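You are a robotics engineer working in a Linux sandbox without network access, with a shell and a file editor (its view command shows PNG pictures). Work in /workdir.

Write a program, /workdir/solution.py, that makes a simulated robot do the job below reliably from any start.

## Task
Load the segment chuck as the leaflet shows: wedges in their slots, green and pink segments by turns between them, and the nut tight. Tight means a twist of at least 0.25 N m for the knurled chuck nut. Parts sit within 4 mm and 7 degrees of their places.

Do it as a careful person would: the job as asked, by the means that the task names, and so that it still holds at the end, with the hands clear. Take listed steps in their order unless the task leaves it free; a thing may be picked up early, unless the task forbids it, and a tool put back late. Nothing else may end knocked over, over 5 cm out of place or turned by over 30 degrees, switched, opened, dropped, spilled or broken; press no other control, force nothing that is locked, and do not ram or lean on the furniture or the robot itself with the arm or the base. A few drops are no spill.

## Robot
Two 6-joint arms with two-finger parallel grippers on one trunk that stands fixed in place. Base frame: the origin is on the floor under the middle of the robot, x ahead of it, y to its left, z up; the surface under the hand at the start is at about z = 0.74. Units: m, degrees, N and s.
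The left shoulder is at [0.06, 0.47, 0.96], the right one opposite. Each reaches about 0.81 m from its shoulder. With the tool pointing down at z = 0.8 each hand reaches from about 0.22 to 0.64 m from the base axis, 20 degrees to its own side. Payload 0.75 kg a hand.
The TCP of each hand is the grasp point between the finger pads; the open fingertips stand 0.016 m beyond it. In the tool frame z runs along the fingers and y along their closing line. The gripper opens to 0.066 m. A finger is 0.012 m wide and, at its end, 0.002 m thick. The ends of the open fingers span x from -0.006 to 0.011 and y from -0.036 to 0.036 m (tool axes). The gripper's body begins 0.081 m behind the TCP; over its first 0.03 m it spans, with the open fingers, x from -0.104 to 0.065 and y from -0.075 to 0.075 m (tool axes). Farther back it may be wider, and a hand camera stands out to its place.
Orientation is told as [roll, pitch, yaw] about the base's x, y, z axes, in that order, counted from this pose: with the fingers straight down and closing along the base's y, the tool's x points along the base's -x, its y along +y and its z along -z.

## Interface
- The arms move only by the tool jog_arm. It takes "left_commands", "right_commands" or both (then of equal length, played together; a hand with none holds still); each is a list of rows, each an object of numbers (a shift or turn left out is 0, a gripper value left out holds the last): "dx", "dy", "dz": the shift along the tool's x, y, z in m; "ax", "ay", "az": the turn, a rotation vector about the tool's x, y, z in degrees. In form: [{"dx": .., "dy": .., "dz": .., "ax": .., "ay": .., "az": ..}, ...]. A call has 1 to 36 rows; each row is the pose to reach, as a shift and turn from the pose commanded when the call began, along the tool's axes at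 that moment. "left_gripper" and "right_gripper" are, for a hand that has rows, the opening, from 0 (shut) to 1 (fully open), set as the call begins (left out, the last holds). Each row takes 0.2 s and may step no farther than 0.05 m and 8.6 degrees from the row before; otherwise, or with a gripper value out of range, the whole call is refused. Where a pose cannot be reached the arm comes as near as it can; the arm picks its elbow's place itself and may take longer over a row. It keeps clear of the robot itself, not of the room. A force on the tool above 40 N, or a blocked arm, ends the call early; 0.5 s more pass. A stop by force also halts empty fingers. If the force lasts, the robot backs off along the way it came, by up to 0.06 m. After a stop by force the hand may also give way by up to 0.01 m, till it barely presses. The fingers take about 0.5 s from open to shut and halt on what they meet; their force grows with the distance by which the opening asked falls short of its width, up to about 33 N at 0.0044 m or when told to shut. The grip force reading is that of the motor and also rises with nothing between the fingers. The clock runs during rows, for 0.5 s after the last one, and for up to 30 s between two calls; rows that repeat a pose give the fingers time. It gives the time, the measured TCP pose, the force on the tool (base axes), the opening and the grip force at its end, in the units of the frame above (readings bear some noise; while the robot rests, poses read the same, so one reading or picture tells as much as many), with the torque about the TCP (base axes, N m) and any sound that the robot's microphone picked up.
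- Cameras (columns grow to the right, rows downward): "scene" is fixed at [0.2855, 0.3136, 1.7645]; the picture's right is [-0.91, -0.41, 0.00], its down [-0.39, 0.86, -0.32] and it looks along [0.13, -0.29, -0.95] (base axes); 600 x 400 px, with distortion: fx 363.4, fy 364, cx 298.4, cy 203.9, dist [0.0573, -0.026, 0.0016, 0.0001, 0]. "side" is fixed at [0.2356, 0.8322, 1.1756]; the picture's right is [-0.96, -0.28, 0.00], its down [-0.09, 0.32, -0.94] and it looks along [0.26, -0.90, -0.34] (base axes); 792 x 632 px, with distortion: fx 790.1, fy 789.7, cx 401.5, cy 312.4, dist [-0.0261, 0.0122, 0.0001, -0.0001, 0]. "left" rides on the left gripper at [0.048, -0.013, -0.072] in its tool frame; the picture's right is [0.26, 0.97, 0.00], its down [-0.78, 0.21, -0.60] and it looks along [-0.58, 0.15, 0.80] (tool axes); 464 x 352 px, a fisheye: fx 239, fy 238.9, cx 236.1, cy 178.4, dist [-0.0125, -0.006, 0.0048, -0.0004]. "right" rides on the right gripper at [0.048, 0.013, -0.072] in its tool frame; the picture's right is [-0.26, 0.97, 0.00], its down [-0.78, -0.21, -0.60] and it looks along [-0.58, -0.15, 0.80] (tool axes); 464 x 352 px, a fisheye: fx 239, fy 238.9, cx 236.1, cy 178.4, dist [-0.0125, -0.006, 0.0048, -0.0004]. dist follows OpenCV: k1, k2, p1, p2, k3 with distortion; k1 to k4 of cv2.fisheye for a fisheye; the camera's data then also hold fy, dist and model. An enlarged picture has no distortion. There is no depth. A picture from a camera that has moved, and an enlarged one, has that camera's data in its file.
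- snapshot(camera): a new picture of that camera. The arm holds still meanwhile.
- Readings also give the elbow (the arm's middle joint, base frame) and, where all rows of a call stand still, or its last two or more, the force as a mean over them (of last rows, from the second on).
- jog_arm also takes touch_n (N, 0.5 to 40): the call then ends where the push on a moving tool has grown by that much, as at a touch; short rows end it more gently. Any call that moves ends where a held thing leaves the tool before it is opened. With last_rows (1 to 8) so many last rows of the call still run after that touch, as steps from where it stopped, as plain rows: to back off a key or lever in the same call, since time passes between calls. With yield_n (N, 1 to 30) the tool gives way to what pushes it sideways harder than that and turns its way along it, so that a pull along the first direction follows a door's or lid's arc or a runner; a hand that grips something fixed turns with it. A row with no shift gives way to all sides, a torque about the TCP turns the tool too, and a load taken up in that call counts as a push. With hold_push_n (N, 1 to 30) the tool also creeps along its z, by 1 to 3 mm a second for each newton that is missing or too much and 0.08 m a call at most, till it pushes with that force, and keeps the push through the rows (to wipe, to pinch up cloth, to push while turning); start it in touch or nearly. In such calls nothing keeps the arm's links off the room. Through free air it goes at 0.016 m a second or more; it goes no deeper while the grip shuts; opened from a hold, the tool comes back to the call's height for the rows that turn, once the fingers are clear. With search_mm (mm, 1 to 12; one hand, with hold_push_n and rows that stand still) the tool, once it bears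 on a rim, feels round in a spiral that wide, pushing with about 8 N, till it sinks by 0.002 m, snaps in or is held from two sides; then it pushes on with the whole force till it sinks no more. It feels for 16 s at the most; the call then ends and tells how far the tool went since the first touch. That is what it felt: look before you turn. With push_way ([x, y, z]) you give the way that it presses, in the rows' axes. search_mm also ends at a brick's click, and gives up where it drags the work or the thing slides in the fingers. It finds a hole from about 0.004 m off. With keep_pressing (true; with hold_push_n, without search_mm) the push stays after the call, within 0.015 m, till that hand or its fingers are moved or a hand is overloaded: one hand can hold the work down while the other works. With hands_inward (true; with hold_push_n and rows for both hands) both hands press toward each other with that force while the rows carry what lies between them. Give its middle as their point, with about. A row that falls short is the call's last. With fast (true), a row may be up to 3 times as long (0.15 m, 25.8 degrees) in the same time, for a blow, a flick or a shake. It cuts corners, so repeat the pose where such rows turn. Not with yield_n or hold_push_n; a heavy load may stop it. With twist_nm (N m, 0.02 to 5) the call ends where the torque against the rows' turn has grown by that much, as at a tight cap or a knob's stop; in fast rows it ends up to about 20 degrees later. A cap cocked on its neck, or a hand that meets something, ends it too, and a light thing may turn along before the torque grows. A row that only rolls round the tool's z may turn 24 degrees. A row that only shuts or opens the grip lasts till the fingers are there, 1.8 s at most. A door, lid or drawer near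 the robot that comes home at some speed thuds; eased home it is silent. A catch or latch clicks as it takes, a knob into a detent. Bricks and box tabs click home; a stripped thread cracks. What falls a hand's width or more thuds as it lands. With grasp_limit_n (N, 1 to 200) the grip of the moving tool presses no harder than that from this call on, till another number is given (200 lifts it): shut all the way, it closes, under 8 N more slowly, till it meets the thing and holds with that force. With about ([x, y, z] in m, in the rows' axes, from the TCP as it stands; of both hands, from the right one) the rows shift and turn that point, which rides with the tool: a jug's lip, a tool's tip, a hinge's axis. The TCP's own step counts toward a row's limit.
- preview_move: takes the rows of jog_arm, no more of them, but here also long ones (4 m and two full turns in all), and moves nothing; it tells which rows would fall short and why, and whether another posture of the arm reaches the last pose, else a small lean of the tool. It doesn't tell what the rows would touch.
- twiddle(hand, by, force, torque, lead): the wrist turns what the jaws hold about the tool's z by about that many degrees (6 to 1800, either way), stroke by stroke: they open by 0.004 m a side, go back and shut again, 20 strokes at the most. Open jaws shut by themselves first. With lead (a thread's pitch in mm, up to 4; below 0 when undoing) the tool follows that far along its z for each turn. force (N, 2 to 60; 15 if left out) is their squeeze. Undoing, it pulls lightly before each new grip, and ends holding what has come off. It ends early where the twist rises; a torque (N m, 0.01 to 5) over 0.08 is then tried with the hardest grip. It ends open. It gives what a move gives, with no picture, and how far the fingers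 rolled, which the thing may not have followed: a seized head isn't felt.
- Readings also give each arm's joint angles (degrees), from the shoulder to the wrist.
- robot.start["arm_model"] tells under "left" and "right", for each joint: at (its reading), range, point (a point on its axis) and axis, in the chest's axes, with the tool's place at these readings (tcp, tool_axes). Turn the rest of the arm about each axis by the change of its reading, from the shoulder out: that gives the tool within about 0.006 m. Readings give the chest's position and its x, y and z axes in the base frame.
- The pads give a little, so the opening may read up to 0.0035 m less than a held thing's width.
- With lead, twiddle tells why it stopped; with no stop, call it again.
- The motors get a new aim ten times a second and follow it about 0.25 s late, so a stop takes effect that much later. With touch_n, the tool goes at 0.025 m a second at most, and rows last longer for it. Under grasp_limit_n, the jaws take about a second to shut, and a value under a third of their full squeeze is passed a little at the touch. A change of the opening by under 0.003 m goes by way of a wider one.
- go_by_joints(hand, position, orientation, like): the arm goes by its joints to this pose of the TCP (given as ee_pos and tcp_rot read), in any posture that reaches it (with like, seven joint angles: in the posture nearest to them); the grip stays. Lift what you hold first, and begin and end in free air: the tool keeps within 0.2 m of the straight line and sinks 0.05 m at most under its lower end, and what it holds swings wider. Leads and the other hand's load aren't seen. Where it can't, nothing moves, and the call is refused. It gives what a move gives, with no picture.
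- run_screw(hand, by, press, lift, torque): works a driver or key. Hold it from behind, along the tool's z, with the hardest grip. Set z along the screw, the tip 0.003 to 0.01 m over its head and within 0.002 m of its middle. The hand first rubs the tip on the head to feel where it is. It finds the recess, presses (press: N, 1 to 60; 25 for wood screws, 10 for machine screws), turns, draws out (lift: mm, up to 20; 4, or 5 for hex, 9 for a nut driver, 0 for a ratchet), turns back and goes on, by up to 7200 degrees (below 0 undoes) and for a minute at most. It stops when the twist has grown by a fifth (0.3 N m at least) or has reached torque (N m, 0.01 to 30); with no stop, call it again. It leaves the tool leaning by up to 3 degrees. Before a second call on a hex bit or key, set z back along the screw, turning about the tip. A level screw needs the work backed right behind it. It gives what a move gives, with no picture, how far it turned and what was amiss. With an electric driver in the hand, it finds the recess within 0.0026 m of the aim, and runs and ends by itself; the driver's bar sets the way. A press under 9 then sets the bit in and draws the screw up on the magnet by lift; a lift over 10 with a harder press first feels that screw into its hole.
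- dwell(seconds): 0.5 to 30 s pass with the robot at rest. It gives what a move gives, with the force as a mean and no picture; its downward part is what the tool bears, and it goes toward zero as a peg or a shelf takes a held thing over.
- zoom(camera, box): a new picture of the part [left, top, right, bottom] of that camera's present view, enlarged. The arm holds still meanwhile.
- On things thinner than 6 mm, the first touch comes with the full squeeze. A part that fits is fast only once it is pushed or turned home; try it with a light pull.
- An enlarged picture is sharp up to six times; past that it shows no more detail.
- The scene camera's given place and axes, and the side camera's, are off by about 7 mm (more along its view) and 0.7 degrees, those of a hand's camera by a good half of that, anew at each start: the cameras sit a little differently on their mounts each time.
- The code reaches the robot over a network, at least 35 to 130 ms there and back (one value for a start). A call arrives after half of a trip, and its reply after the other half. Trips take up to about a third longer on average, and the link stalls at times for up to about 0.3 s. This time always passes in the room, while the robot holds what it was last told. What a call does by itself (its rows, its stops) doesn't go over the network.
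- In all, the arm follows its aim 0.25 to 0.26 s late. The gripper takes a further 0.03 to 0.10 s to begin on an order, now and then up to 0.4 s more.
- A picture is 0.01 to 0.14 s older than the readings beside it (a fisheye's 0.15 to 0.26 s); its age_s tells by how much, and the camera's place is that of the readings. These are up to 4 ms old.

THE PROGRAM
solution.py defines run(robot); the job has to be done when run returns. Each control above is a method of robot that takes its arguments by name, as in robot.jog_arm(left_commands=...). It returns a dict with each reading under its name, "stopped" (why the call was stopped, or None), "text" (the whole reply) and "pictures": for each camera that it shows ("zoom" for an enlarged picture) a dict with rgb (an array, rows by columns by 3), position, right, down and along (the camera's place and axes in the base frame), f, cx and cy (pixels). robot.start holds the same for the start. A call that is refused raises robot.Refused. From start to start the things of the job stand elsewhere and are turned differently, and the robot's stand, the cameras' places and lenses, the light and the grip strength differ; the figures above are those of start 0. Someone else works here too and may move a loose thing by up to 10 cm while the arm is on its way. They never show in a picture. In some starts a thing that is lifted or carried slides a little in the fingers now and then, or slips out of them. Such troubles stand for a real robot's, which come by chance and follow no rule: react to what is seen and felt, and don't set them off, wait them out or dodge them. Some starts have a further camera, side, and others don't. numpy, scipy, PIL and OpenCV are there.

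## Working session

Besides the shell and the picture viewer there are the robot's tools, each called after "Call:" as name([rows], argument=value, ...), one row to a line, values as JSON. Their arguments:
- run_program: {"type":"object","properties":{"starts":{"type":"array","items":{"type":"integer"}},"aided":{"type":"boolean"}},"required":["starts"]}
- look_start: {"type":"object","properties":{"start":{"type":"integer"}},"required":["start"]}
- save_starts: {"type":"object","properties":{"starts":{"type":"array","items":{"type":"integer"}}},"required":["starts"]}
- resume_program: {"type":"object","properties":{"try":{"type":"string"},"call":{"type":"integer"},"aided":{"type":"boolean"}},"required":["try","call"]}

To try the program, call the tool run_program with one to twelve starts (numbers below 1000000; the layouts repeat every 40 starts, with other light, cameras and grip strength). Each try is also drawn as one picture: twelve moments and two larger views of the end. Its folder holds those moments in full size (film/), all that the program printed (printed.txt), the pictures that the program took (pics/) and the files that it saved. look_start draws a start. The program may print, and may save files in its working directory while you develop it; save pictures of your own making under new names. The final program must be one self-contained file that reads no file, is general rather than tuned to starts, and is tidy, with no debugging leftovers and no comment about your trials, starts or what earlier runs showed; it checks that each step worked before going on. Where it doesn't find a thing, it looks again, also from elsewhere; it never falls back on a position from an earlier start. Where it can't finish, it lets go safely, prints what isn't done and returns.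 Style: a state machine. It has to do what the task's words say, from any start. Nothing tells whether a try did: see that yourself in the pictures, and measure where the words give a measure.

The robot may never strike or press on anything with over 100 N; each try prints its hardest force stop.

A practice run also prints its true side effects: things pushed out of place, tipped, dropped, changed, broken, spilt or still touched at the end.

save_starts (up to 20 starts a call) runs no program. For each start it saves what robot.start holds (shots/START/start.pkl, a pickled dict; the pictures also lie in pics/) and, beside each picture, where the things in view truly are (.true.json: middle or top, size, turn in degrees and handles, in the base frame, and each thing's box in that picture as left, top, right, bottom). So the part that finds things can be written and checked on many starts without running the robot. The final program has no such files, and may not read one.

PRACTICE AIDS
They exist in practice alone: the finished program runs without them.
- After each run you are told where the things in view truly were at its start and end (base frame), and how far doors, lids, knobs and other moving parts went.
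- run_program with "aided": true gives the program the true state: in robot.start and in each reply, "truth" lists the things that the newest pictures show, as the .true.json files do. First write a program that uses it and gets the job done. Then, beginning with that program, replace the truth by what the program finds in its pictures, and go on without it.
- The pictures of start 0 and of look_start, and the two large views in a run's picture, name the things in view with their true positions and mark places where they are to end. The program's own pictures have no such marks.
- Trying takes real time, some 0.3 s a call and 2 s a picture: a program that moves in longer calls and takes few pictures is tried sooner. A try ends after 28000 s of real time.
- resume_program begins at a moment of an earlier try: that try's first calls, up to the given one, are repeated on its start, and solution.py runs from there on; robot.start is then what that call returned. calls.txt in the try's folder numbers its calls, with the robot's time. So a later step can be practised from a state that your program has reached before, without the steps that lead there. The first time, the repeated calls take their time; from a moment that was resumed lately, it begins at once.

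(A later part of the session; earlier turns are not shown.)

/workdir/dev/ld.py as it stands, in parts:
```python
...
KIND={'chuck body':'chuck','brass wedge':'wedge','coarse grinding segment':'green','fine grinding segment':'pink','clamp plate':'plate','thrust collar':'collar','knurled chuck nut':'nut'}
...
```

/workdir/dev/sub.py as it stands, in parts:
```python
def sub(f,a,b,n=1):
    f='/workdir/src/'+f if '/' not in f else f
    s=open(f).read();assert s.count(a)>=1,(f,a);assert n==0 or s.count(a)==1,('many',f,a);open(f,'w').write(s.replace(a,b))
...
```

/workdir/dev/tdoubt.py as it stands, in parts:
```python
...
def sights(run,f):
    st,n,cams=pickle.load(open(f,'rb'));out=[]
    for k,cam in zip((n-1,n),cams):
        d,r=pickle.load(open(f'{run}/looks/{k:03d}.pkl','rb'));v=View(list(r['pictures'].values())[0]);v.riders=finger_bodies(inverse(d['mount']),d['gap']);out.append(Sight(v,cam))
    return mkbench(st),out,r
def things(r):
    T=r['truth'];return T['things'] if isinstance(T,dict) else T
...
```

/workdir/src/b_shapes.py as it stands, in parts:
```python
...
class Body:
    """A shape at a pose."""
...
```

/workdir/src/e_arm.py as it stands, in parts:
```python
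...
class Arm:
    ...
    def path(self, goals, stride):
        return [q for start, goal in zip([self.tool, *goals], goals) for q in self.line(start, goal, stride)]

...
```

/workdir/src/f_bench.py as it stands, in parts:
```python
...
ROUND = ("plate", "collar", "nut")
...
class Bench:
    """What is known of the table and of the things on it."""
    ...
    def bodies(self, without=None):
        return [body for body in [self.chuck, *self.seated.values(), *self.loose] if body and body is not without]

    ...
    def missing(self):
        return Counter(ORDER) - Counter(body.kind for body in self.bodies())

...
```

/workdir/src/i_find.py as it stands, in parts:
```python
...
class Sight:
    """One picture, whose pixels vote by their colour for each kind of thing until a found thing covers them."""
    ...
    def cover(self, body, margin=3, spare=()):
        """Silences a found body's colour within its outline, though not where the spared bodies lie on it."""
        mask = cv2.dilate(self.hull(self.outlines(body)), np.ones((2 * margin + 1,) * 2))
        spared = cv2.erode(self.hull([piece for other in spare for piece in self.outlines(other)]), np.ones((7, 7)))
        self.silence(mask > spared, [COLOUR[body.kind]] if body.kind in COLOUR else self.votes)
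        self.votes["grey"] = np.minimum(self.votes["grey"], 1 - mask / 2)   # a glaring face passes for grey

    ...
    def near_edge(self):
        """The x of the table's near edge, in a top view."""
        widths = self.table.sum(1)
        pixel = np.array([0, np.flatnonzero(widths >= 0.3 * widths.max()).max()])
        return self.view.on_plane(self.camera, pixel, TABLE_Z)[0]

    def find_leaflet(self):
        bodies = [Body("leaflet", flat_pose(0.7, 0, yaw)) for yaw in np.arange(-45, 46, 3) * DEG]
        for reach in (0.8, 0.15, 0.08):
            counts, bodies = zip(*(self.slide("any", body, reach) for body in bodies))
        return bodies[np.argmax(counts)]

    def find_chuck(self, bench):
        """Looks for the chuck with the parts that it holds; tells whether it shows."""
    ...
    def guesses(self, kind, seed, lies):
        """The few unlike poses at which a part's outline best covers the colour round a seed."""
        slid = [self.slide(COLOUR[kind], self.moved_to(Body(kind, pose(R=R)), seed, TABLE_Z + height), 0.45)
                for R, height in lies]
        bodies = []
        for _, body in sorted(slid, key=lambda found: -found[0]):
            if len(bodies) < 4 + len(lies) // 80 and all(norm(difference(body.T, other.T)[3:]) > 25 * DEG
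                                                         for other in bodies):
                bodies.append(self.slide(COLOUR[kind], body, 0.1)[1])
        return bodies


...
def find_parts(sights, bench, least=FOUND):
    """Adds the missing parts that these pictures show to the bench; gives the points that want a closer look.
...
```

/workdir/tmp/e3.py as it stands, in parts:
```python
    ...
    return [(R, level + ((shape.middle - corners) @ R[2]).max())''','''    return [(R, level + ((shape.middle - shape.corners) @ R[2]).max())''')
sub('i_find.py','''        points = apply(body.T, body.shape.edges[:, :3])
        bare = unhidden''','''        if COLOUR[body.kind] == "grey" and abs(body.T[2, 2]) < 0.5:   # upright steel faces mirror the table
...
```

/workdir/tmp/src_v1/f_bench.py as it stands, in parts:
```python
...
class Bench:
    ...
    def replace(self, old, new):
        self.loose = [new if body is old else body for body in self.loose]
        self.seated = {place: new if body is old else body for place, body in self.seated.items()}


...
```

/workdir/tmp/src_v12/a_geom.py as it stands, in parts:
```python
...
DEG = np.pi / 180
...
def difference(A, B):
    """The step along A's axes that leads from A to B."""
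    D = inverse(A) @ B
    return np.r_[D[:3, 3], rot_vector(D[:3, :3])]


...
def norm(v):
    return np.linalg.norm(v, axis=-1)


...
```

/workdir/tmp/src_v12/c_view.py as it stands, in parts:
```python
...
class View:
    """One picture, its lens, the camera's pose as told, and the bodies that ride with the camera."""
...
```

```bash
cd /workdir/dev && cat > t23.py <<'E'
from tdoubt import *
for name in sys.argv[1:]:
    f=f'/workdir/runs/{name}.pkl'
    c=int(f.split('top_')[1][:-4]);run=os.path.dirname(f)
    S=[s for s in glob.glob(run+'/states/*_survey.pkl') if int(s.split('/')[-1].split('_')[0])<c];s=max(S,key=lambda s:int(s.split('/')[-1].split('_')[0]))
    d=pickle.load(open(s,'rb'));b=Bench();bd=lambda x:x and Body(x[0],x[1].copy());b.chuck=bd(d['chuck']);b.seated={k:bd(x) for k,x in d['seated'].items()}
    P,T=pickle.load(open(f,'rb'));V=View(P);T=T and (T['things'] if isinstance(T,dict) else T)
    sight=Sight(V,V.told);b.edge,b.leaflet=sight.near_edge(),sight.find_leaflet();sight.cover(b.leaflet,10)
    ok=sight.find_chuck(b)
    tg=try_guess
    def logged(sights,bench,body,freedom):
        r=tg(sights,bench,body,freedom)
        if body.kind=='nut': print('  ',(r.body.middle*1e3).round(),f'z {r.body.T[2,2]:.2f} merit {r.merit:.0f} sup {r.support:.2f}')
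        return r
    globals()['try_guess']=logged
    import ld; ld.try_guess=logged
    print(name,[t['centre'] for t in T if KIND[t['name']]=='nut'])
    find_parts([sight],b)
    ld.try_guess=tg;globals()['try_guess']=tg
E
python3 t23.py 039_start348/top_011 039_start352/top_205 035_start340/top_011 035_start345/top_270; SRC=/workdir/tmp/src_v12 python3 t23.py 039_start348/top_011 039_start352/top_205 035_start340/top_011 035_start345/top_270; sed -n 1,242p ../src/b_shapes.py | sed -n 95,242p
```

```text
039_start348/top_011 [[0.328, -0.34, 0.749]]
   [ 323. -340.  761.] z -0.01 merit 0 sup 0.00
   [ 324. -345.  761.] z 0.00 merit 198 sup 0.54
   [ 322. -340.  761.] z -0.00 merit 0 sup 0.00
   [ 325. -344.  761.] z 0.00 merit 192 sup 0.53
   [ 324. -345.  761.] z 0.00 merit 201 sup 0.54
   [ 323. -340.  761.] z -0.01 merit 0 sup 0.00
   [ 322. -340.  761.] z -0.00 merit 0 sup 0.00
   [ 324. -345.  761.] z 0.00 merit 195 sup 0.53
   [ 251. -181.  761.] z -0.00 merit 0 sup 0.00
   [ 252. -166.  761.] z -0.00 merit 0 sup 0.00
   [ 259. -179.  761.] z -0.00 merit 0 sup 0.00
   [ 261. -178.  761.] z 0.00 merit 0 sup 0.00
   [ 323. -340.  761.] z -0.01 merit 0 sup 0.00
   [ 324. -345.  761.] z 0.00 merit 199 sup 0.54
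   [ 323. -340.  761.] z -0.01 merit 0 sup 0.00
   [ 325. -344.  761.] z 0.00 merit 193 sup 0.53
   [ 323. -340.  761.] z -0.01 merit 0 sup 0.00
   [ 324. -345.  761.] z 0.00 merit 200 sup 0.54
   [ 324. -345.  761.] z 0.00 merit 192 sup 0.53
   [ 322. -340.  761.] z -0.00 merit 0 sup 0.00
   [ 324. -345.  761.] z 0.00 merit 201 sup 0.54
   [ 324. -345.  761.] z 0.00 merit 194 sup 0.53
   [ 323. -340.  761.] z -0.01 merit 0 sup 0.00
   [ 325. -347.  750.] z -1.00 merit 191 sup 0.56
039_start352/top_205 [[0.322, -0.363, 0.749]]
   [ 321. -350.  761.] z 0.01 merit 273 sup 0.59
   [ 322. -345.  761.] z -0.01 merit 127 sup 0.46
   [ 322. -345.  761.] z -0.01 merit 120 sup 0.45
   [ 320. -350.  761.] z 0.01 merit 245 sup 0.57
   [ 322. -345.  761.] z -0.01 merit 127 sup 0.46
   [ 321. -350.  761.] z 0.01 merit 273 sup 0.59
   [ 322. -345.  761.] z -0.01 merit 132 sup 0.47
   [ 320. -353.  749.] z -1.00 merit 298 sup 0.65
   [ 594. -452.  761.] z 0.00 merit 0 sup 0.00
   [ 592. -453.  761.] z -0.00 merit 0 sup 0.00
   [ 599. -455.  761.] z 0.00 merit 0 sup 0.00
   [ 599. -451.  761.] z -0.00 merit 0 sup 0.00
   [ 322. -345.  761.] z -0.01 merit 129 sup 0.46
   [ 321. -350.  761.] z 0.01 merit 272 sup 0.59
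   [ 320. -353.  749.] z -1.00 merit 278 sup 0.63
   [ 322. -345.  761.] z -0.01 merit 0 sup 0.00
   [ 322. -345.  761.] z -0.01 merit 129 sup 0.46
   [ 321. -350.  761.] z 0.01 merit 272 sup 0.59
   [ 322. -345.  761.] z -0.01 merit 0 sup 0.00
   [ 320. -350.  761.] z 0.01 merit 246 sup 0.57
   [ 321. -350.  761.] z 0.01 merit 264 sup 0.59
   [ 322. -345.  761.] z -0.01 merit 129 sup 0.46
   [ 322. -345.  761.] z -0.01 merit 0 sup 0.00
   [ 322. -351.  761.] z 0.01 merit 261 sup 0.58
035_start340/top_011 [[0.332, -0.401, 0.749]]
   [ 328. -407.  761.] z 0.01 merit 184 sup 0.54
   [ 327. -403.  761.] z -0.01 merit 0 sup 0.00
   [ 326. -402.  761.] z -0.01 merit 0 sup 0.00
   [ 329. -407.  761.] z 0.01 merit 174 sup 0.53
   [ 326. -403.  761.] z -0.01 merit 0 sup 0.00
   [ 328. -407.  761.] z 0.01 merit 186 sup 0.54
   [ 327. -403.  761.] z -0.01 merit 0 sup 0.00
   [ 329. -407.  761.] z 0.01 merit 176 sup 0.53
   [ 327. -403.  761.] z -0.01 merit 0 sup 0.00
   [ 328. -407.  761.] z 0.01 merit 184 sup 0.54
   [ 326. -403.  761.] z -0.01 merit 0 sup 0.00
   [ 329. -407.  761.] z 0.01 merit 173 sup 0.53
   [ 593. -369.  761.] z -0.00 merit 0 sup 0.00
   [ 588. -373.  761.] z -0.00 merit 0 sup 0.00
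   [ 595. -371.  761.] z 0.00 merit 0 sup 0.00
   [ 594. -368.  761.] z 0.00 merit 0 sup 0.00
   [ 329. -407.  761.] z 0.01 merit 184 sup 0.54
   [ 327. -403.  761.] z -0.01 merit 0 sup 0.00
   [ 328. -407.  761.] z 0.01 merit 187 sup 0.54
   [ 326. -403.  761.] z -0.01 merit 0 sup 0.00
035_start345/top_270 [[0.297, -0.386, 0.749]]
   [ 304. -378.  761.] z -0.01 merit 0 sup 0.00
   [ 300. -384.  761.] z 0.00 merit 174 sup 0.56
   [ 301. -383.  750.] z -1.00 merit 225 sup 0.64
   [ 303. -380.  761.] z -0.00 merit 0 sup 0.00
   [ 304. -378.  761.] z -0.01 merit 0 sup 0.00
   [ 300. -384.  761.] z 0.00 merit 176 sup 0.56
   [ 303. -379.  761.] z -0.00 merit 0 sup 0.00
   [ 301. -383.  750.] z -1.00 merit 223 sup 0.64
   [ 303. -378.  761.] z -0.01 merit 0 sup 0.00
   [ 300. -384.  761.] z 0.00 merit 175 sup 0.56
   [ 303. -379.  761.] z -0.00 merit 0 sup 0.00
   [ 302. -385.  761.] z 0.00 merit 165 sup 0.55
   [ 339. -465.  761.] z 0.00 merit 0 sup 0.00
   [ 332. -469.  761.] z -0.00 merit 0 sup 0.00
   [ 340. -467.  761.] z -0.00 merit 0 sup 0.00
   [ 342. -456.  761.] z 0.00 merit 0 sup 0.00
   [ 304. -378.  761.] z -0.01 merit 0 sup 0.00
   [ 301. -384.  761.] z 0.00 merit 169 sup 0.56
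   [ 303. -379.  761.] z -0.00 merit 0 sup 0.00
   [ 299. -384.  761.] z 0.00 merit 164 sup 0.55
039_start348/top_011 [[0.328, -0.34, 0.749]]
   [ 324. -344.  753.] z 1.00 merit 747 sup 0.89
039_start352/top_205 [[0.322, -0.363, 0.749]]
   [ 321. -350.  752.] z 1.00 merit 921 sup 0.94
035_start340/top_011 [[0.332, -0.401, 0.749]]
   [ 328. -407.  753.] z 1.00 merit 658 sup 0.89
035_start345/top_270 [[0.297, -0.386, 0.749]]
   [ 302. -381.  752.] z 1.00 merit 730 sup 0.94

    def hides(self, points, eye, margin):
        """Which points the shape, grown by the margin, hides from the eye."""
        sight = unit(eye - points)
        reach = norm(eye - points)
        start = points + sight * 1.5 * MM
        hidden = np.zeros(len(points), bool)
        for normals, offsets, _ in self.solids:
            slope = sight @ normals.T
            t = (offsets + margin - start @ normals.T) / np.where(abs(slope) < 1e-9, 1e-9, slope)
            hidden |= np.where(slope < 0, t, 0).max(1) < np.minimum(np.where(slope >= 0, t, 9).min(1), reach)
        if self.basin:
            inner, top = self.basin
            rise = np.maximum(sight[:, 2], 1e-6)
            at_top = norm((start + sight * ((top - start[:, 2]) / rise)[:, None])[:, :2])
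            inside = norm(points[:, :2]) < inner + MM
            beyond = norm(points[:, :2]) > CHUCK_RADIUS + MM
            hidden |= (points[:, 2] < top - 3 * MM) & np.where(inside, at_top > inner + MM,
                                                               beyond & (at_top < CHUCK_RADIUS))
        return hidden

    def distance(self, points):
        """A lower bound of each point's distance from the shape; below zero inside it."""
        gaps = [(points @ normals.T - offsets).max(1) for normals, offsets, _ in self.solids]
        if self.basin:
            inner, top = self.basin
            radius = norm(points[:, :2])
            gaps.append(np.max([inner - radius, radius - CHUCK_RADIUS, points[:, 2] - top], 0))
            gaps.append(np.maximum(radius - CHUCK_RADIUS, points[:, 2] - FLOOR))
        return np.min(gaps, 0)


FINGERTIP = 0.016
CHUCK_RADIUS = 0.100
FLOOR, STAR_TOP, RIM_TOP, STUD_TOP = 0.0163, 0.0283, 0.038, 0.094
HEIGHT = {"chuck": STUD_TOP, "wedge": 0.030, "green": 0.085, "pink": 0.085,
          "plate": 0.026, "collar": 0.009, "nut": 0.019}


def chuck_shape():
    shape = Shape(3.5 * MM)
    shape.add_cylinder(CHUCK_RADIUS, MM, RIM_TOP, 2 * MM, solid=False)
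    shape.add_circle(0.092, RIM_TOP, 1, -1, 1.6 * MM)
    shape.add_circle(0.092, FLOOR, 0, -1)
    shape.basin = (0.092, RIM_TOP)
    hub = []
    for k in range(6):
        this, following = (rot(UP * n * np.pi / 3)[:2, :2] for n in (k, k + 1))
        land = [this @ (0.0377, 0.0077), this @ (0.0668, 0.0115),
                following @ (0.0668, -0.0115), following @ (0.0377, -0.0077)]
        shape.add_prism(land, FLOOR, STAR_TOP, sides=range(3), floor=True)
        hub += [this @ (0.0377, -0.0077), land[0]]
    shape.add_prism(hub, FLOOR, STAR_TOP, sides=range(0, 12, 2), floor=True)
    shape.add_cylinder(0.0059, STAR_TOP, STUD_TOP, MM)
    return shape


def wedge_shape():
    shape = Shape(2.5 * MM)
    shape.add_prism([(-0.0255, -0.0065), (0.0255, -0.0133), (0.0255, 0.0133), (-0.0255, 0.0065)],
                    0, HEIGHT["wedge"], 0.4 * MM)
    return shape


def segment_shape():
    shape = Shape(3 * MM)
    angles = np.linspace(-1, 1, 9) * np.arcsin(0.032 / 0.088)
    arc = heading(angles)[:, :2] * 0.088 + (0.0131 - 0.088, 0)
    shape.add_prism([(-0.0131, -0.0237), *arc, (-0.0131, 0.0237)], 0, HEIGHT["green"], 0.5 * MM)
    return shape


def ring_shape(radii, levels, bore, spacing):
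    """A stack of rings, from the bottom up, between these levels."""
    shape = Shape(spacing)
    for below, radius, above, bottom, top in zip((0, *radii), radii, (*radii[1:], 0), levels, levels[1:]):
        shape.add_cylinder(radius, bottom, top, 0.8 * MM, flats=(int(radius > above), -int(radius > below)))
    shape.add_circle(bore, levels[-1], 1, -1, 0.8 * MM)
    shape.add_circle(bore, levels[0], -1, -1, 0.8 * MM)
    return shape


def leaflet_shape():
    """A leaning board and its foot, from the middle of their front edge."""
    shape = Shape(1.0)
    plan = np.array([(0, -0.21, 0), (1, -0.21, 0), (1, 0.21, 0), (0, 0.21, 0)])
    board, foot = plan * (0.006, 1, 1), plan * (0.23, 1, 1)
    shape.add_solid(board, board + (0.149, 0, 0.257))
    shape.add_solid(foot, foot + UP * 0.012)
    return shape


def finger_outline(side, rise):
    """A finger's section so far behind its tip; side is the sign of its y, and y = 0 is the pad."""
    near, far = 0.0079 + 0.211 * rise, -0.0022 - 0.33 * rise
    low, high = sorted((side * (0.0003 + 0.09 * rise), side * (0.0019 + 0.407 * rise)))
    return np.array([(x, y, FINGERTIP - rise) for x, y in ((far, low), (near, low), (near, high), (far, high))])


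def finger_shape(side):
    shape = Shape(1.5 * MM)
    tip, middle = finger_outline(side, 0.0), finger_outline(side, 0.04)
    normals = shape.add_solid(finger_outline(side, 0.055), tip)
    for i in range(4):
        shape.add_edge(tip[i], tip[(i + 1) % 4], UP, normals[i], rounded=True)
        shape.add_edge(tip[i], middle[i], normals[i - 1], normals[i], rounded=True)
    root = finger_outline(side, 0.06) + np.outer((-1, 1, 1, -1), (0.007, 0, 0)) + UP * 0.014
    shape.add_solid(root - UP * 0.05, root)
    return shape


SHAPES = {
    "chuck": chuck_shape(), "wedge": wedge_shape(), "green": segment_shape(), "pink": segment_shape(),
    "plate": ring_shape((0.056, 0.019), (0, 0.008, HEIGHT["plate"]), 0.0063, 3 * MM),
    "collar": ring_shape((0.015,), (0, HEIGHT["collar"]), 0.0064, 1.5 * MM),
    "nut": ring_shape((0.0114, 0.0212), (0, 0.0048, HEIGHT["nut"]), 0.0061, 2 * MM),
    "leaflet": leaflet_shape(),
}
FINGERS = {side: finger_shape(side) for side in (-1, 1)}


class Body:
    """A shape at a pose."""

    def __init__(self, kind, T, shape=None):
        self.kind = kind
        self.T = T
        self.shape = shape or SHAPES[kind]

    @property
    def middle(self):
        return apply(self.T, self.shape.middle)

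    @property
    def bottom(self):
        return apply(self.T, self.shape.corners)[:, 2].min()

    def at(self, T):
        return Body(self.kind, T, self.shape)

    def distance(self, points):
        return self.shape.distance(apply(inverse(self.T), points))


def finger_bodies(tool, gap):
    return [Body("finger", tool @ pose((0, side * gap / 2, 0)), FINGERS[side]) for side in (-1, 1)]
```

```bash
cd /workdir && cat src/f_bench.py src/g_look.py
```

```text
# ---------------------------------------------------------------- the bench and the hand on it

ORDER = ["wedge"] * 6 + ["green"] * 3 + ["pink"] * 3 + ["plate", "collar", "nut"]
ROUND = ("plate", "collar", "nut")
WEDGE_TOP = FLOOR + HEIGHT["wedge"]
HUB_TOP = WEDGE_TOP + HEIGHT["plate"]
COLLAR_TOP = HUB_TOP + HEIGHT["collar"]
LEVELS = {"plate": WEDGE_TOP, "collar": HUB_TOP, "nut": COLLAR_TOP}
SIDES = {"wedge": [(-0.13, 1, 0), (1, 0, 0)], "green": [(-1, 0, 0), (1, 0, 0), (-0.41, 1, 0)],
         "collar": [(1, 0, 0)], "nut": [(1, 0, 0), (0, 0, 1)]}
SIDES["pink"] = SIDES["green"]          # the faces, besides its foot, that a part may come to lie on

# A place has a pose in the chuck's frame and a way in. The part's foot is first held at the height "hover",
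# then lowered to "gate", both at the radial offset "aside" where it has more room, and only there brought over
# its place. On its way down from there it passes ledges on which it may catch.
Place = namedtuple("Place", "pose aside hover gate ledges")


def round_pose(radius, angle):
    return pose(heading(angle) * radius + UP * FLOOR, rot(UP * angle))


PLACES = {("slot", k): Place(round_pose(0.0643, k * 60 * DEG), -0.004, 0.047, 0.0325, [STAR_TOP]) for k in range(6)}
PLACES.update({("pocket", k): Place(round_pose(0.0784, (k + 0.5) * 60 * DEG), 0.004, 0.056, 0.042,
                                    [RIM_TOP - MM, STAR_TOP]) for k in range(6)})
PLACES.update({(kind, 0): Place(pose(UP * z), 0.0, 0.110, 0.099, [STUD_TOP - MM]) for kind, z in LEVELS.items()})


def turns_with(down, kind):
    """The ways that a part may be turned with this direction of its own pointing down."""
    tilt = Rotation.align_vectors([-UP], [down])[0].as_matrix()
    alike = kind in ROUND and abs(down[2]) > 0.99
    return [rot(UP * yaw) @ tilt for yaw in ([0] if alike else np.arange(0, 360, 12) * DEG)]


def upended(part):
    return part.at(part.T @ pose(UP * HEIGHT[part.kind], rot(X * np.pi)))


def resting(kind, level=0.0):
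    """The part's axes, and the height of its middle, for each way that it may lie on a level surface."""
    shape = SHAPES[kind]
    return [(R, level + ((shape.middle - shape.corners) @ R[2]).max())
            for down in [-UP, *SIDES.get(kind, [])] for R in turns_with(unit(np.array(down)), kind)]


class Bench:
    """What is known of the table and of the things on it."""

    def __init__(self):
        self.chuck = None
        self.leaflet = None
        self.edge = None      # x of the table's near edge
        self.loose = []
        self.seated = {}
        self.lane = []        # the chuck along the way that it is to be slid
        self.mishaps = []     # tool poses at which something has gone wrong
        self.handled = None   # the part that a hand last dealt with, as it was last known

    def bodies(self, without=None):
        return [body for body in [self.chuck, *self.seated.values(), *self.loose] if body and body is not without]

    def obstacles(self, without=None):
        return self.bodies(without) + [self.leaflet] * bool(self.leaflet)

    def missing(self):
        return Counter(ORDER) - Counter(body.kind for body in self.bodies())

    def stands_free(self, part):
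        """Whether a part stands upright on the table."""
        beside = not self.chuck or norm((part.middle - self.chuck.middle)[:2]) > CHUCK_RADIUS + 0.005
        return beside and part.T[2, 2] > np.cos(8 * DEG) and part.T[2, 3] < TABLE_Z + 0.008

    def add(self, part):
        place = self.chuck and self.place_of(part)
        if place:
            self.seated[place] = part
        else:
            self.loose.append(part)

    def remove(self, part):
        self.loose = [body for body in self.loose if body is not part]
        self.seated = {place: body for place, body in self.seated.items() if body is not part}

    def move_chuck(self, T):
        """Puts the chuck, and what it holds, at a pose, unless it is about there."""
        if not self.chuck:
            self.chuck = Body("chuck", T)
        step = difference(self.chuck.T, T)
        if norm(step[:3]) > 2.5 * MM or norm(step[3:]) > 2 * DEG:
            motion = T @ inverse(self.chuck.T)
            for body in [self.chuck, *self.seated.values()]:
                body.T = motion @ body.T

    def place_pose(self, place):
        """The pose of a part in its place; a segment's is midway between the wedges as they lie."""
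        T = self.chuck.T @ PLACES[place].pose
        beside = [self.seated.get(("slot", (place[1] + n) % 6)) for n in (0, 1)]
        if place[0] == "pocket" and all(beside):
            offsets = [difference(self.place_pose(("slot", (place[1] + n) % 6)), wedge.T)
                       for n, wedge in enumerate(beside)]
            T = T @ pose((0, np.mean([step[1] + 0.012 * step[5] for step in offsets]), 0))
        return T

    def place_of(self, part):
        """The place that a part sits in, if any."""
        places = [place for place, body in self.seated.items() if body is part] or self.free_places(part.kind)
        for place in places:
            step = difference(self.chuck.T @ PLACES[place].pose @ pose(part.shape.middle),
                              part.T @ pose(part.shape.middle))
            if part.kind == "nut":
                step[2] -= np.clip(step[2], 0, STUD_TOP - COLLAR_TOP)
            tilt = np.arccos(min(part.T[2, 2], 1)) if part.kind in ROUND else norm(step[3:])
            if norm(step[:3]) < 3.5 * MM and tilt < 5 * DEG:
                return place
        return None

    def next_kind(self):
        missing = list(ORDER)
        for body in self.seated.values():
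            missing.remove(body.kind)
        return missing[0] if missing else None

    def free_places(self, kind):
        if kind in ROUND:
            return [(kind, 0)]
        if kind == "wedge":
            return [("slot", k) for k in range(6) if ("slot", k) not in self.seated]
        taken = [(k, body.kind) for (name, k), body in self.seated.items() if name == "pocket"]
        return [("pocket", k) for k in range(6) if ("pocket", k) not in self.seated
                and all(((k - other) % 2 == 0) == (kind == colour) for other, colour in taken)]

    def shyness(self, tools):
        """A cost for tool poses that are like those at which something has gone wrong."""
        return sum(5 * np.exp(-norm(tools[:, :3, 3] - T[:3, 3]) / 0.02 - norm(tools[:, :3, 2] - T[:3, 2]) / 0.25)
                   for T in self.mishaps)

    def room(self, points, without=None):
        """Each point's distance from the nearest thing or edge of the table."""
        gaps = [body.distance(points) for body in self.obstacles(without) + self.lane]
        return np.min(gaps + [points[:, 0] - self.edge], 0)


def box_points(x, y, z):
    """Points on the lower face and the sides of a box in the tool frame."""
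    axes = [np.linspace(a, b, int((b - a) / 0.013) + 2) for a, b in (x, y, z)]
    points = np.array(list(itertools.product(*axes)))
    return points[np.isin(points[:, 0], x) | np.isin(points[:, 1], y) | (points[:, 2] == z[1])]


HAND_BODY = np.concatenate([box_points((-0.025, 0.025), (-0.079, 0.079), (-0.100, -0.075)),
                            box_points((-0.040, 0.024), (-0.033, 0.033), (-0.190, -0.110)),
                            box_points((-0.115, -0.045), (-0.028, 0.028), (-0.120, -0.098)),
                            box_points((0.040, 0.071), (-0.030, 0.030), (-0.090, -0.066))])


def finger_points(side):
    outlines = [finger_outline(side, rise * MM) for rise in (0, 3, 6, 10, 15, 21, 28, 36, 44, 52, 60)]
    middles = [(outline + np.roll(outline, 1, 0)) / 2 for outline in outlines]
    root = box_points((-0.030, 0.031), (0.004, 0.036), (-0.070, -0.044)) * (1, side, 1)
    return np.concatenate(outlines + middles + [root])


FINGER_POINTS = {side: finger_points(side) for side in (-1, 1)}


def hand_points(gap):
    return np.concatenate([FINGER_POINTS[side] + (0, side * gap / 2, 0) for side in (-1, 1)] + [HAND_BODY])


def clearance(tools, points, obstacles, enough=0.04):
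    """For each tool pose, how far these points of the tool stay from the obstacles, and from the table."""
    placed = np.einsum("nij,pj->npi", tools[:, :3, :3], points) + tools[:, None, :3, 3]
    gaps = np.full(placed.shape[:2], enough)
    for body in obstacles:
        near = norm(placed - body.middle) < body.shape.radius + enough
        near &= placed[..., 2] < apply(body.T, body.shape.corners)[:, 2].max() + enough
        if near.any():
            gaps[near] = np.minimum(gaps[near], body.distance(placed[near]))
    return gaps.min(1), placed[..., 2].min(1) - TABLE_Z


# ---------------------------------------------------------------- looking with a hand's camera

SEEN = 0.45        # the share of a body's edges that must be found for it to count as seen
SURE = 0.58        # the same for a part whose seat is being checked
SMALL = ("wedge", "collar", "nut")
CLOSE_IN, WIDE_IN = (3.5, 3, 2.5, 2.5), (9, 7, 5, 3.5, 2.5, 2.5)
LOOSE_SPREAD = spread((4 * MM, 4 * MM, 0.3 * MM), (0.3 * DEG, 0.3 * DEG, 5 * DEG))
SEATED_SPREAD = spread((0.5 * MM, 0.5 * MM, 0.2 * MM), (0.2 * DEG, 0.2 * DEG, 0.7 * DEG))
LET_GO_SPREAD = spread((1.5 * MM, 1.5 * MM, 1.0 * MM), (DEG, DEG, 2 * DEG))
NUT_SPREAD = spread((0.3 * MM, 0.3 * MM, 1.5 * MM), (0.3 * DEG, 0.3 * DEG, 0))
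SLIDE_COSTS = np.r_[np.array([0.002, 0.01, 0.002]) / MM, np.array([0.006, 0.002, 0.006]) / DEG]


def total(fit):
    return fit.support @ fit.counts


def measure_load(arm, bench, view):
    """Finds how the held part sits in the fingers, and gives the share of its edges that was found.

    A picture tells a small part's tilt less well than the grip did, so that tilt is kept until the part slides.
    """
    back = inverse(arm.mount)
    others = [body.at(inverse(arm.camera) @ body.T) for body in bench.bodies()]
    last = arm.hold if arm.glimpse is None else arm.glimpse
    pad = apply(inverse(last), PAD)

    def fit_from(T, reaches):
        return fit_edges(view, pose(), FIXED, [arm.load.at(T)], [spread(1.5 * MM, 3 * DEG, pad)], others, reaches)

    def merit(fit):
        """Between the pads a part may slide and swivel, but hardly move across them."""
        step = difference(pose(PAD), arm.mount @ fit.bodies[0].T @ inverse(last) @ pose(PAD))
        return fit.support[0] - norm(step * SLIDE_COSTS)

    best = max((fit_from(back @ last, reaches) for reaches in (CLOSE_IN, WIDE_IN)), key=merit)
    if best.support[0] < 0.78:
        fits = []
        for angle in np.array([0, -7, 7, -15, 15, -25, 25]) * DEG:
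            T = back @ pose(PAD, rot(Y * angle)) @ pose(-PAD) @ last
            shifts = grid((0.012, 0.002, 0.016), 0.002) @ back[:3, :3].T
            start = inverse(search_shift(view, pose(), [arm.load.at(T)], others, shifts, 2.0)[0]) @ T
            fits.append(fit_from(start, STEP_DOWN))
        best = max([best] + [fit for fit in fits if merit(fit) > merit(best) + 0.07], key=merit)
    if best.support[0] > SEEN:
        seen = arm.mount @ best.bodies[0].T
        slid = max(norm(apply(seen, pad) - PAD) / MM, norm(difference(last, seen)[3:]) / (1.3 * DEG))
        if slid > (4 if arm.glimpse is None else 1.3):
            arm.hold = seen @ inverse(last) @ arm.hold
        arm.glimpse = seen
        if arm.load.kind in SMALL:
            room = spread(0.8 * MM, np.array([0.8, 0.35, 1.0]) * DEG, pad, arm.hold[:3, :3].T)
            seen = arm.mount @ fit_edges(view, pose(), FIXED, best.bodies, [room], others, CLOSE_IN,
                                         [pose(), back @ arm.hold]).bodies[0].T
        arm.load = arm.load.at(seen)
    return best.support[0]


def leeway(bench, body, focus):
    """The spread of a body's pose."""
    if body is bench.chuck:
        return FIXED
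    if body in bench.loose:
        return LOOSE_SPREAD if bench.stands_free(body) else spread(1.5 * MM, 1.5 * DEG, body.shape.middle)
    return NUT_SPREAD if body.kind == "nut" else LET_GO_SPREAD if body is focus else SEATED_SPREAD


def look(arm, bench, focus=None, view=None):
    """Learns from one picture where the hand and the focus truly are; tells whether they showed as expected."""
    view = view or arm.picture()
    if arm.load:
        if measure_load(arm, bench, view) < SEEN:
            return False
        view.riders.append(arm.load.at(inverse(arm.mount) @ arm.load.T))
    camera, room = arm.camera, arm.camera_spread()
    bodies = [body for body in bench.bodies() if body is focus or norm(body.middle - camera[:3, 3]) < 0.4
              and view.shows(view.project(apply(inverse(camera) @ body.T, body.shape.corners)), 0).any()]
    if not bodies:
        return False
    spreads = [leeway(bench, body, focus) for body in bodies]
    distance = norm((focus or bodies[0]).middle - camera[:3, 3])
    astray = norm(room[:2] + distance * np.array([room[4], -room[3]])).max()
    width = 3 * astray + (7 if focus in bench.loose else 3) * MM
    shifts = grid((width, width, 0), width / 10) @ camera[:3, :3].T
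    anchors = [camera] + [body.T for body in bodies]
    starts = search_shift(view, camera, bodies, [], shifts, 2.0, 1 if width < 0.016 else 3)
    for away, roll in itertools.product((0, -1, 1), (0, -1.2, 1.2, -2.4, 2.4)) if width > 0.04 else []:
        guess = nudged(camera, norm(room) * (0, 0, away, 0, 0, roll))
        starts += search_shift(view, guess, bodies, [], shifts, 2.0)
    fit = max((fit_edges(view, start, room, bodies, spreads, reaches=WIDE_IN, anchors=anchors)
               for start in [camera] + starts), key=total)
    needed = [SURE if body is focus and body in bench.seated.values() else SEEN for body in bodies]
    seen = (fit.support > needed) & (fit.counts >= 8)
    if fit.counts[seen].sum() < 0.4 * fit.counts.sum() or not seen.any():
        return False
    proof = [body is focus or focus is bench.chuck and body not in bench.loose for body in bodies]
    if focus and fit.counts[seen & proof].sum() <= 0.5 * fit.counts[proof].sum():
        return False
    arm.learn(fit)
    for body, found, good, count in zip(bodies, fit.bodies, seen, fit.counts):
        if good and body is not bench.chuck and (body is focus or count >= 40 and body not in bench.loose):
            body.T = found.T
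    return True


def other_way_up(arm, bench, nut):
    """Whether the nut's boss shows at the other end than its pose has it."""
    view, room = arm.picture(), spread(3 * MM, 1.5 * DEG, nut.shape.middle)
    fits = [fit_edges(view, arm.camera, FIXED, [body], [room], bench.bodies(nut), WIDE_IN)
            for body in (nut, upended(nut))]
    this, other = ((fit.support - SEEN) @ fit.counts for fit in fits)
    return other > max(this, 0)
```

```bash
cd /workdir/dev && python3 - <<'E'
from sub import *
sub('i_find.py','''        """The few unlike poses at which a part's outline best covers the colour round a seed."""
''','''        """The few unlike poses at which a part's outline best covers the colour round a seed, and a ring's flat ones."""
'''.replace("The few unlike poses at which a part's outline best covers the colour round a seed, and a ring's flat ones.","A ring's flat poses, and the few unlike ones at which a part's outline best covers the colour at a seed."))
sub('i_find.py','''            if len(bodies) < 4 + len(lies) // 80 and all(norm(difference(body.T, other.T)[3:]) > 25 * DEG
                                                         for other in bodies):
                bodies.append''','''            unlike = all(norm(difference(body.T, other.T)[3:]) > 25 * DEG for other in bodies)
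            if unlike and len(bodies) < 4 + len(lies) // 80 or kind in ROUND and abs(body.T[2, 2]) > 0.99:
                bodies.append''')
E
awk 'length>120' ../src/*.py; (timeout 500 python3 ttop.py 039 > ../tmp/tt39.txt 2>&1 & timeout 500 python3 ttop.py 035 > ../tmp/tt35.txt 2>&1 & wait); cd ..; diff tmp/tt39.txt tmp/tt39o.txt; diff tmp/tt35.txt tmp/tt35o.txt; cat dev/t20.py; ls runs | sed 's/_start.*//' | uniq -c | tail -22 | tr '\n' ' '
```

```text
from tdoubt import *
import __main__
log=[]
_tg=try_guess
def tg(s,b,body,fr):
    f=_tg(s,b,body,fr);log.append((f,body));return f
find_parts.__globals__['try_guess']=tg
def cases(pat):
  for f in sorted(glob.glob(f'/workdir/runs/{pat}/find_*.pkl')):
    run=os.path.dirname(f);b,S,r=sights(run,f)
    T=[t for t in things(r) if KIND[t['name']] in b.missing() and 60<t['tilt']<120]
    T=[t for t in T if all(s.view.shows(s.pixels(np.array(t['centre'])),25) and norm(s.camera[:3,3]-t['centre'])<.36 for s in S)]
    yield f,b,S,T,things(r)
if __name__=='__main__':
  ims=[];n=Counter()
  for f,b,S,T,A in cases(sys.argv[1]):
    log.clear();old=b.bodies();miss=b.missing();find_parts(S,b);new=[x for x in b.bodies() if x not in old]
    for x in new:
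        if min([norm(x.middle-t['centre']) for t in A if KIND[t['name']]==x.kind]+[1])>.05: print('FALSE',f[18:-4],x.kind,x.middle.round(2),[(round(g.support,2),round(g.merit)) for g,_ in log if g.body is x]);n['false']+=1
    for t in T:
        k=KIND[t['name']];near=[g for g,_ in log if g.body.kind==k and norm(g.body.middle-t['centre'])<.05];ok=any(x.kind==k and norm(x.middle-t['centre'])<.05 for x in new);n[k,ok]+=1
        if len(sys.argv)>2: print(f[18:-4],k,ok,[(round(g.support,2),round(g.body.T[2,2])) for g in near][:8])
        if not ok and len(ims)<16 and n[k,ok]%2:
            for s in S:
                p=s.pixels(np.array(t['centre'])).astype(int);I=np.pad(overlay(s.view,s.camera,[g.body for g in sorted(near,key=lambda g:-g.merit)[:1]],k=3,gamma=.6),((150,150),(150,150),(0,0)));ims.append(I[p[1]*3+30:p[1]*3+270,p[0]*3+30:p[0]*3+270])
  print(n);ims and mont(ims,8,'tmp/m.png',.9)
      1 021       1 022      12 023       1 024       1 025      12 026      12 027       1 028       1 029       1 030      12 031       2 032      12 033       1 034      12 035       1 036       1 037       1 038      12 039      12 040       1 041       6 042 
```

```bash
cd /workdir/dev && cat > t24.py <<'E'
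from tdoubt import *
for f in sorted(sum((glob.glob(f'/workdir/runs/{p}*/find_*.pkl') for p in sys.argv[1:]),[])):
    run=os.path.dirname(f)
    try: b,S,r=sights(run,f)
    except Exception as e: continue
    if not b.missing(): continue
    old=b.bodies();miss=dict(b.missing());find_parts(S,b);new=[x for x in b.bodies() if x not in old]
    A=things(r) if r.get('truth') else []
    def err(x): return min([norm(x.middle-t['centre']) for t in A if KIND[t['name']]==x.kind]+[1])
    print(f[14:-4],sorted(miss),[(x.kind,round(x.T[2,2]*2)/2+0,'ok' if err(x)<.03 else 'FAR') for x in new],flush=True)
E
ls ../runs/03[1359]*/find_*.pkl | wc -l; (timeout 570 python3 t24.py 031 033 035 039 > ../tmp/f13.txt 2>&1 & SRC=/workdir/tmp/src_v12 timeout 570 python3 t24.py 031 033 035 039 > ../tmp/f12.txt 2>&1 & wait); wc -l ../tmp/f1[23].txt; diff ../tmp/f13.txt ../tmp/f12.txt
```

```text
116
  37 ../tmp/f12.txt
  37 ../tmp/f13.txt
  74 total
29c29
< 035_start340/find_218 ['collar'] []
---
> 035_start340/find_218 ['collar'] [('collar', 1.0, 'ok')]
```

```bash
cd /workdir/dev && cat > t25.py <<'E'
from tdoubt import *
_tg=try_guess
def tg(s,b,body,fr):
    f=_tg(s,b,body,fr);print('  ',body.kind,(f.body.middle*1e3).round(),f'z {f.body.T[2,2]:.2f} merit {f.merit:.0f} sup {f.support:.2f}');return f
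find_parts.__globals__['try_guess']=tg
f=f'/workdir/runs/{sys.argv[1]}.pkl'
b,S,r=sights(os.path.dirname(f),f);print([(t['centre']) for t in things(r) if KIND[t['name']] in b.missing()]);find_parts(S,b)
E
python3 t25.py 035_start340/find_218 | grep -v 'merit 0 '; SRC=/workdir/tmp/src_v12 python3 t25.py 035_start340/find_218| grep -v 'merit 0 '; grep 340 ../tmp/f13.txt
```

```text
[[0.596, -0.367, 0.744]]
   collar [ 585. -371.  755.] z 0.01 merit 69 sup 0.53
   collar [ 585. -371.  755.] z -0.01 merit 69 sup 0.54
   collar [ 584. -374.  755.] z -0.00 merit 87 sup 0.56
   collar [ 585. -374.  755.] z 0.00 merit 93 sup 0.56
   collar [ 585. -374.  755.] z 0.00 merit 91 sup 0.56
   collar [ 585. -371.  755.] z -0.01 merit 104 sup 0.58
   collar [ 585. -371.  755.] z -0.01 merit 101 sup 0.57
   collar [ 585. -371.  755.] z 0.01 merit 103 sup 0.57
   collar [ 444. -306.  755.] z -0.00 merit -0 sup 0.00
   collar [ 443. -307.  755.] z 0.00 merit -0 sup 0.00
   collar [ 440. -307.  755.] z 0.00 merit -0 sup 0.00
   collar [ 440. -307.  755.] z 0.00 merit -0 sup 0.00
   collar [ 438. -296.  745.] z 1.00 merit -0 sup 0.00
   collar [ 585. -371.  755.] z -0.01 merit 98 sup 0.57
[[0.596, -0.367, 0.744]]
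   collar [ 593. -374.  745.] z 1.00 merit 362 sup 0.93
035_start340/find_024 ['collar'] [('collar', 1.0, 'ok')]
035_start340/find_053 ['collar'] [('collar', 1.0, 'ok')]
035_start340/find_083 ['collar', 'wedge'] [('wedge', 1.0, 'ok')]
035_start340/find_087 ['collar'] [('collar', 1.0, 'ok')]
035_start340/find_172 ['collar'] [('collar', 1.0, 'ok')]
035_start340/find_218 ['collar'] []
035_start340/find_408 ['collar'] [('collar', 1.0, 'ok')]
035_start340/find_469 ['collar'] [('collar', 1.0, 'ok')]
```

```bash
cd /workdir/dev && python3 t25.py 035_start340/find_218; SRC=/workdir/tmp/src_v12 python3 t25.py 035_start340/find_218; diff ../src/i_find.py ../tmp/src_v12/i_find.py; diff ../src/b_shapes.py ../tmp/src_v12/b_shapes.py
```

```text
[[0.596, -0.367, 0.744]]
   collar [ 362. -754.  755.] z 0.00 merit 0 sup 0.00
   collar [ 362. -754.  755.] z -0.00 merit 0 sup 0.00
   collar [ 374. -753.  755.] z 0.00 merit 0 sup 0.00
   collar [ 372. -751.  755.] z -0.00 merit 0 sup 0.00
   collar [ 360. -748.  744.] z 1.00 merit 0 sup 0.00
   collar [ 585. -371.  755.] z 0.01 merit 69 sup 0.53
   collar [ 585. -371.  755.] z -0.01 merit 69 sup 0.54
   collar [ 584. -374.  755.] z -0.00 merit 87 sup 0.56
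   collar [ 585. -374.  755.] z 0.00 merit 93 sup 0.56
   collar [ 593. -374.  744.] z 1.00 merit 0 sup 0.00
   collar [ 360. -754.  755.] z 0.00 merit 0 sup 0.00
   collar [ 360. -754.  755.] z -0.00 merit 0 sup 0.00
   collar [ 374. -752.  755.] z 0.00 merit 0 sup 0.00
   collar [ 374. -754.  755.] z -0.00 merit 0 sup 0.00
   collar [ 360. -748.  744.] z 1.00 merit 0 sup 0.00
   collar [ 585. -370.  755.] z -0.00 merit 0 sup 0.00
   collar [ 585. -370.  755.] z 0.00 merit 0 sup 0.00
   collar [ 585. -374.  755.] z 0.00 merit 91 sup 0.56
   collar [ 585. -373.  755.] z -0.00 merit 0 sup 0.00
   collar [ 593. -374.  744.] z 1.00 merit 0 sup 0.00
   collar [ 586. -374.  755.] z -0.00 merit 0 sup 0.00
   collar [ 586. -374.  755.] z 0.00 merit 0 sup 0.00
   collar [ 593. -374.  744.] z 1.00 merit 0 sup 0.00
   collar [ 585. -371.  755.] z -0.01 merit 104 sup 0.58
   collar [ 586. -374.  755.] z -0.00 merit 0 sup 0.00
   collar [ 586. -374.  755.] z 0.00 merit 0 sup 0.00
   collar [ 593. -374.  744.] z 1.00 merit 0 sup 0.00
   collar [ 585. -371.  755.] z -0.01 merit 101 sup 0.57
   collar [ 586. -374.  755.] z -0.00 merit 0 sup 0.00
   collar [ 586. -375.  755.] z 0.00 merit 0 sup 0.00
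   collar [ 593. -374.  744.] z 1.00 merit 0 sup 0.00
   collar [ 585. -371.  755.] z 0.01 merit 103 sup 0.57
   collar [ 444. -306.  755.] z -0.00 merit -0 sup 0.00
   collar [ 443. -307.  755.] z 0.00 merit -0 sup 0.00
   collar [ 440. -307.  755.] z 0.00 merit -0 sup 0.00
   collar [ 440. -307.  755.] z 0.00 merit -0 sup 0.00
   collar [ 438. -296.  745.] z 1.00 merit -0 sup 0.00
   collar [ 586. -374.  755.] z 0.00 merit 0 sup 0.00
   collar [ 586. -374.  755.] z -0.00 merit 0 sup 0.00
   collar [ 593. -374.  744.] z 1.00 merit 0 sup 0.00
   collar [ 585. -371.  755.] z -0.01 merit 98 sup 0.57
[[0.596, -0.367, 0.744]]
   collar [ 360. -748.  745.] z 1.00 merit 0 sup 0.00
   collar [ 593. -374.  745.] z 1.00 merit 362 sup 0.93
10d9
< SPECK = 35                              # a find of less merit is too small to be believed
121,122d119
<         if COLOUR[body.kind] == "grey" and abs(body.T[2, 2]) < 0.5:   # upright steel faces mirror the table
<             votes = np.maximum(votes, -0.1)
210c207
<         """A ring's flat poses, and the few unlike ones at which a part's outline best covers the colour at a seed."""
---
>         """The few unlike poses at which a part's outline best covers the colour round a seed."""
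215,216c212,213
<             unlike = all(norm(difference(body.T, other.T)[3:]) > 25 * DEG for other in bodies)
<             if unlike and len(bodies) < 4 + len(lies) // 80 or kind in ROUND and abs(body.T[2, 2]) > 0.99:
---
>             if len(bodies) < 4 + len(lies) // 80 and all(norm(difference(body.T, other.T)[3:]) > 25 * DEG
>                                                          for other in bodies):
261c258
<             if find.support > least and find.merit > SPECK and (len(sights) > 1 or bench.stands_free(find.body)):
---
>             if find.support > least and (len(sights) > 1 or bench.stands_free(find.body)):
20c20
<         """flat is +1 for a top edge, -1 for an underside, 0 for a foot; side is +1 for a wall, -1 for a bore."""
---
>         """flat is +1 for a top edge, 0 for a foot; side is +1 for an outer wall, -1 for a bore."""
47,49c47,49
<     def add_cylinder(self, radius, bottom, top, chamfer, solid=True, flats=(1, 0)):
<         for z, flat in zip((top, bottom), flats):
<             self.add_circle(radius, z, flat, 1, chamfer * abs(flat))
---
>     def add_cylinder(self, radius, bottom, top, chamfer, solid=True):
>         self.add_circle(radius, top, 1, 1, chamfer)
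>         self.add_circle(radius, bottom, 0, 1)
167,168c167
< def ring_shape(radii, levels, bore, spacing):
<     """A stack of rings, from the bottom up, between these levels."""
---
> def ring_shape(steps, bore, spacing):
170,173c169,171
<     for below, radius, above, bottom, top in zip((0, *radii), radii, (*radii[1:], 0), levels, levels[1:]):
<         shape.add_cylinder(radius, bottom, top, 0.8 * MM, flats=(int(radius > above), -int(radius > below)))
<     shape.add_circle(bore, levels[-1], 1, -1, 0.8 * MM)
<     shape.add_circle(bore, levels[0], -1, -1, 0.8 * MM)
---
>     for radius, bottom, top in steps:
>         shape.add_cylinder(radius, bottom, top, 0.8 * MM)
>     shape.add_circle(bore, steps[-1][2], 1, -1, 0.8 * MM)
208,210c206,208
<     "plate": ring_shape((0.056, 0.019), (0, 0.008, HEIGHT["plate"]), 0.0063, 3 * MM),
<     "collar": ring_shape((0.015,), (0, HEIGHT["collar"]), 0.0064, 1.5 * MM),
<     "nut": ring_shape((0.0114, 0.0212), (0, 0.0048, HEIGHT["nut"]), 0.0061, 2 * MM),
---
>     "plate": ring_shape([(0.056, 0.0004, 0.008), (0.019, 0.008, 0.026)], 0.0063, 3 * MM),
>     "collar": ring_shape([(0.015, 0.0004, 0.009)], 0.0064, 1.5 * MM),
>     "nut": ring_shape([(0.0212, 0.006, 0.019)], 0.0061, 2 * MM),
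```

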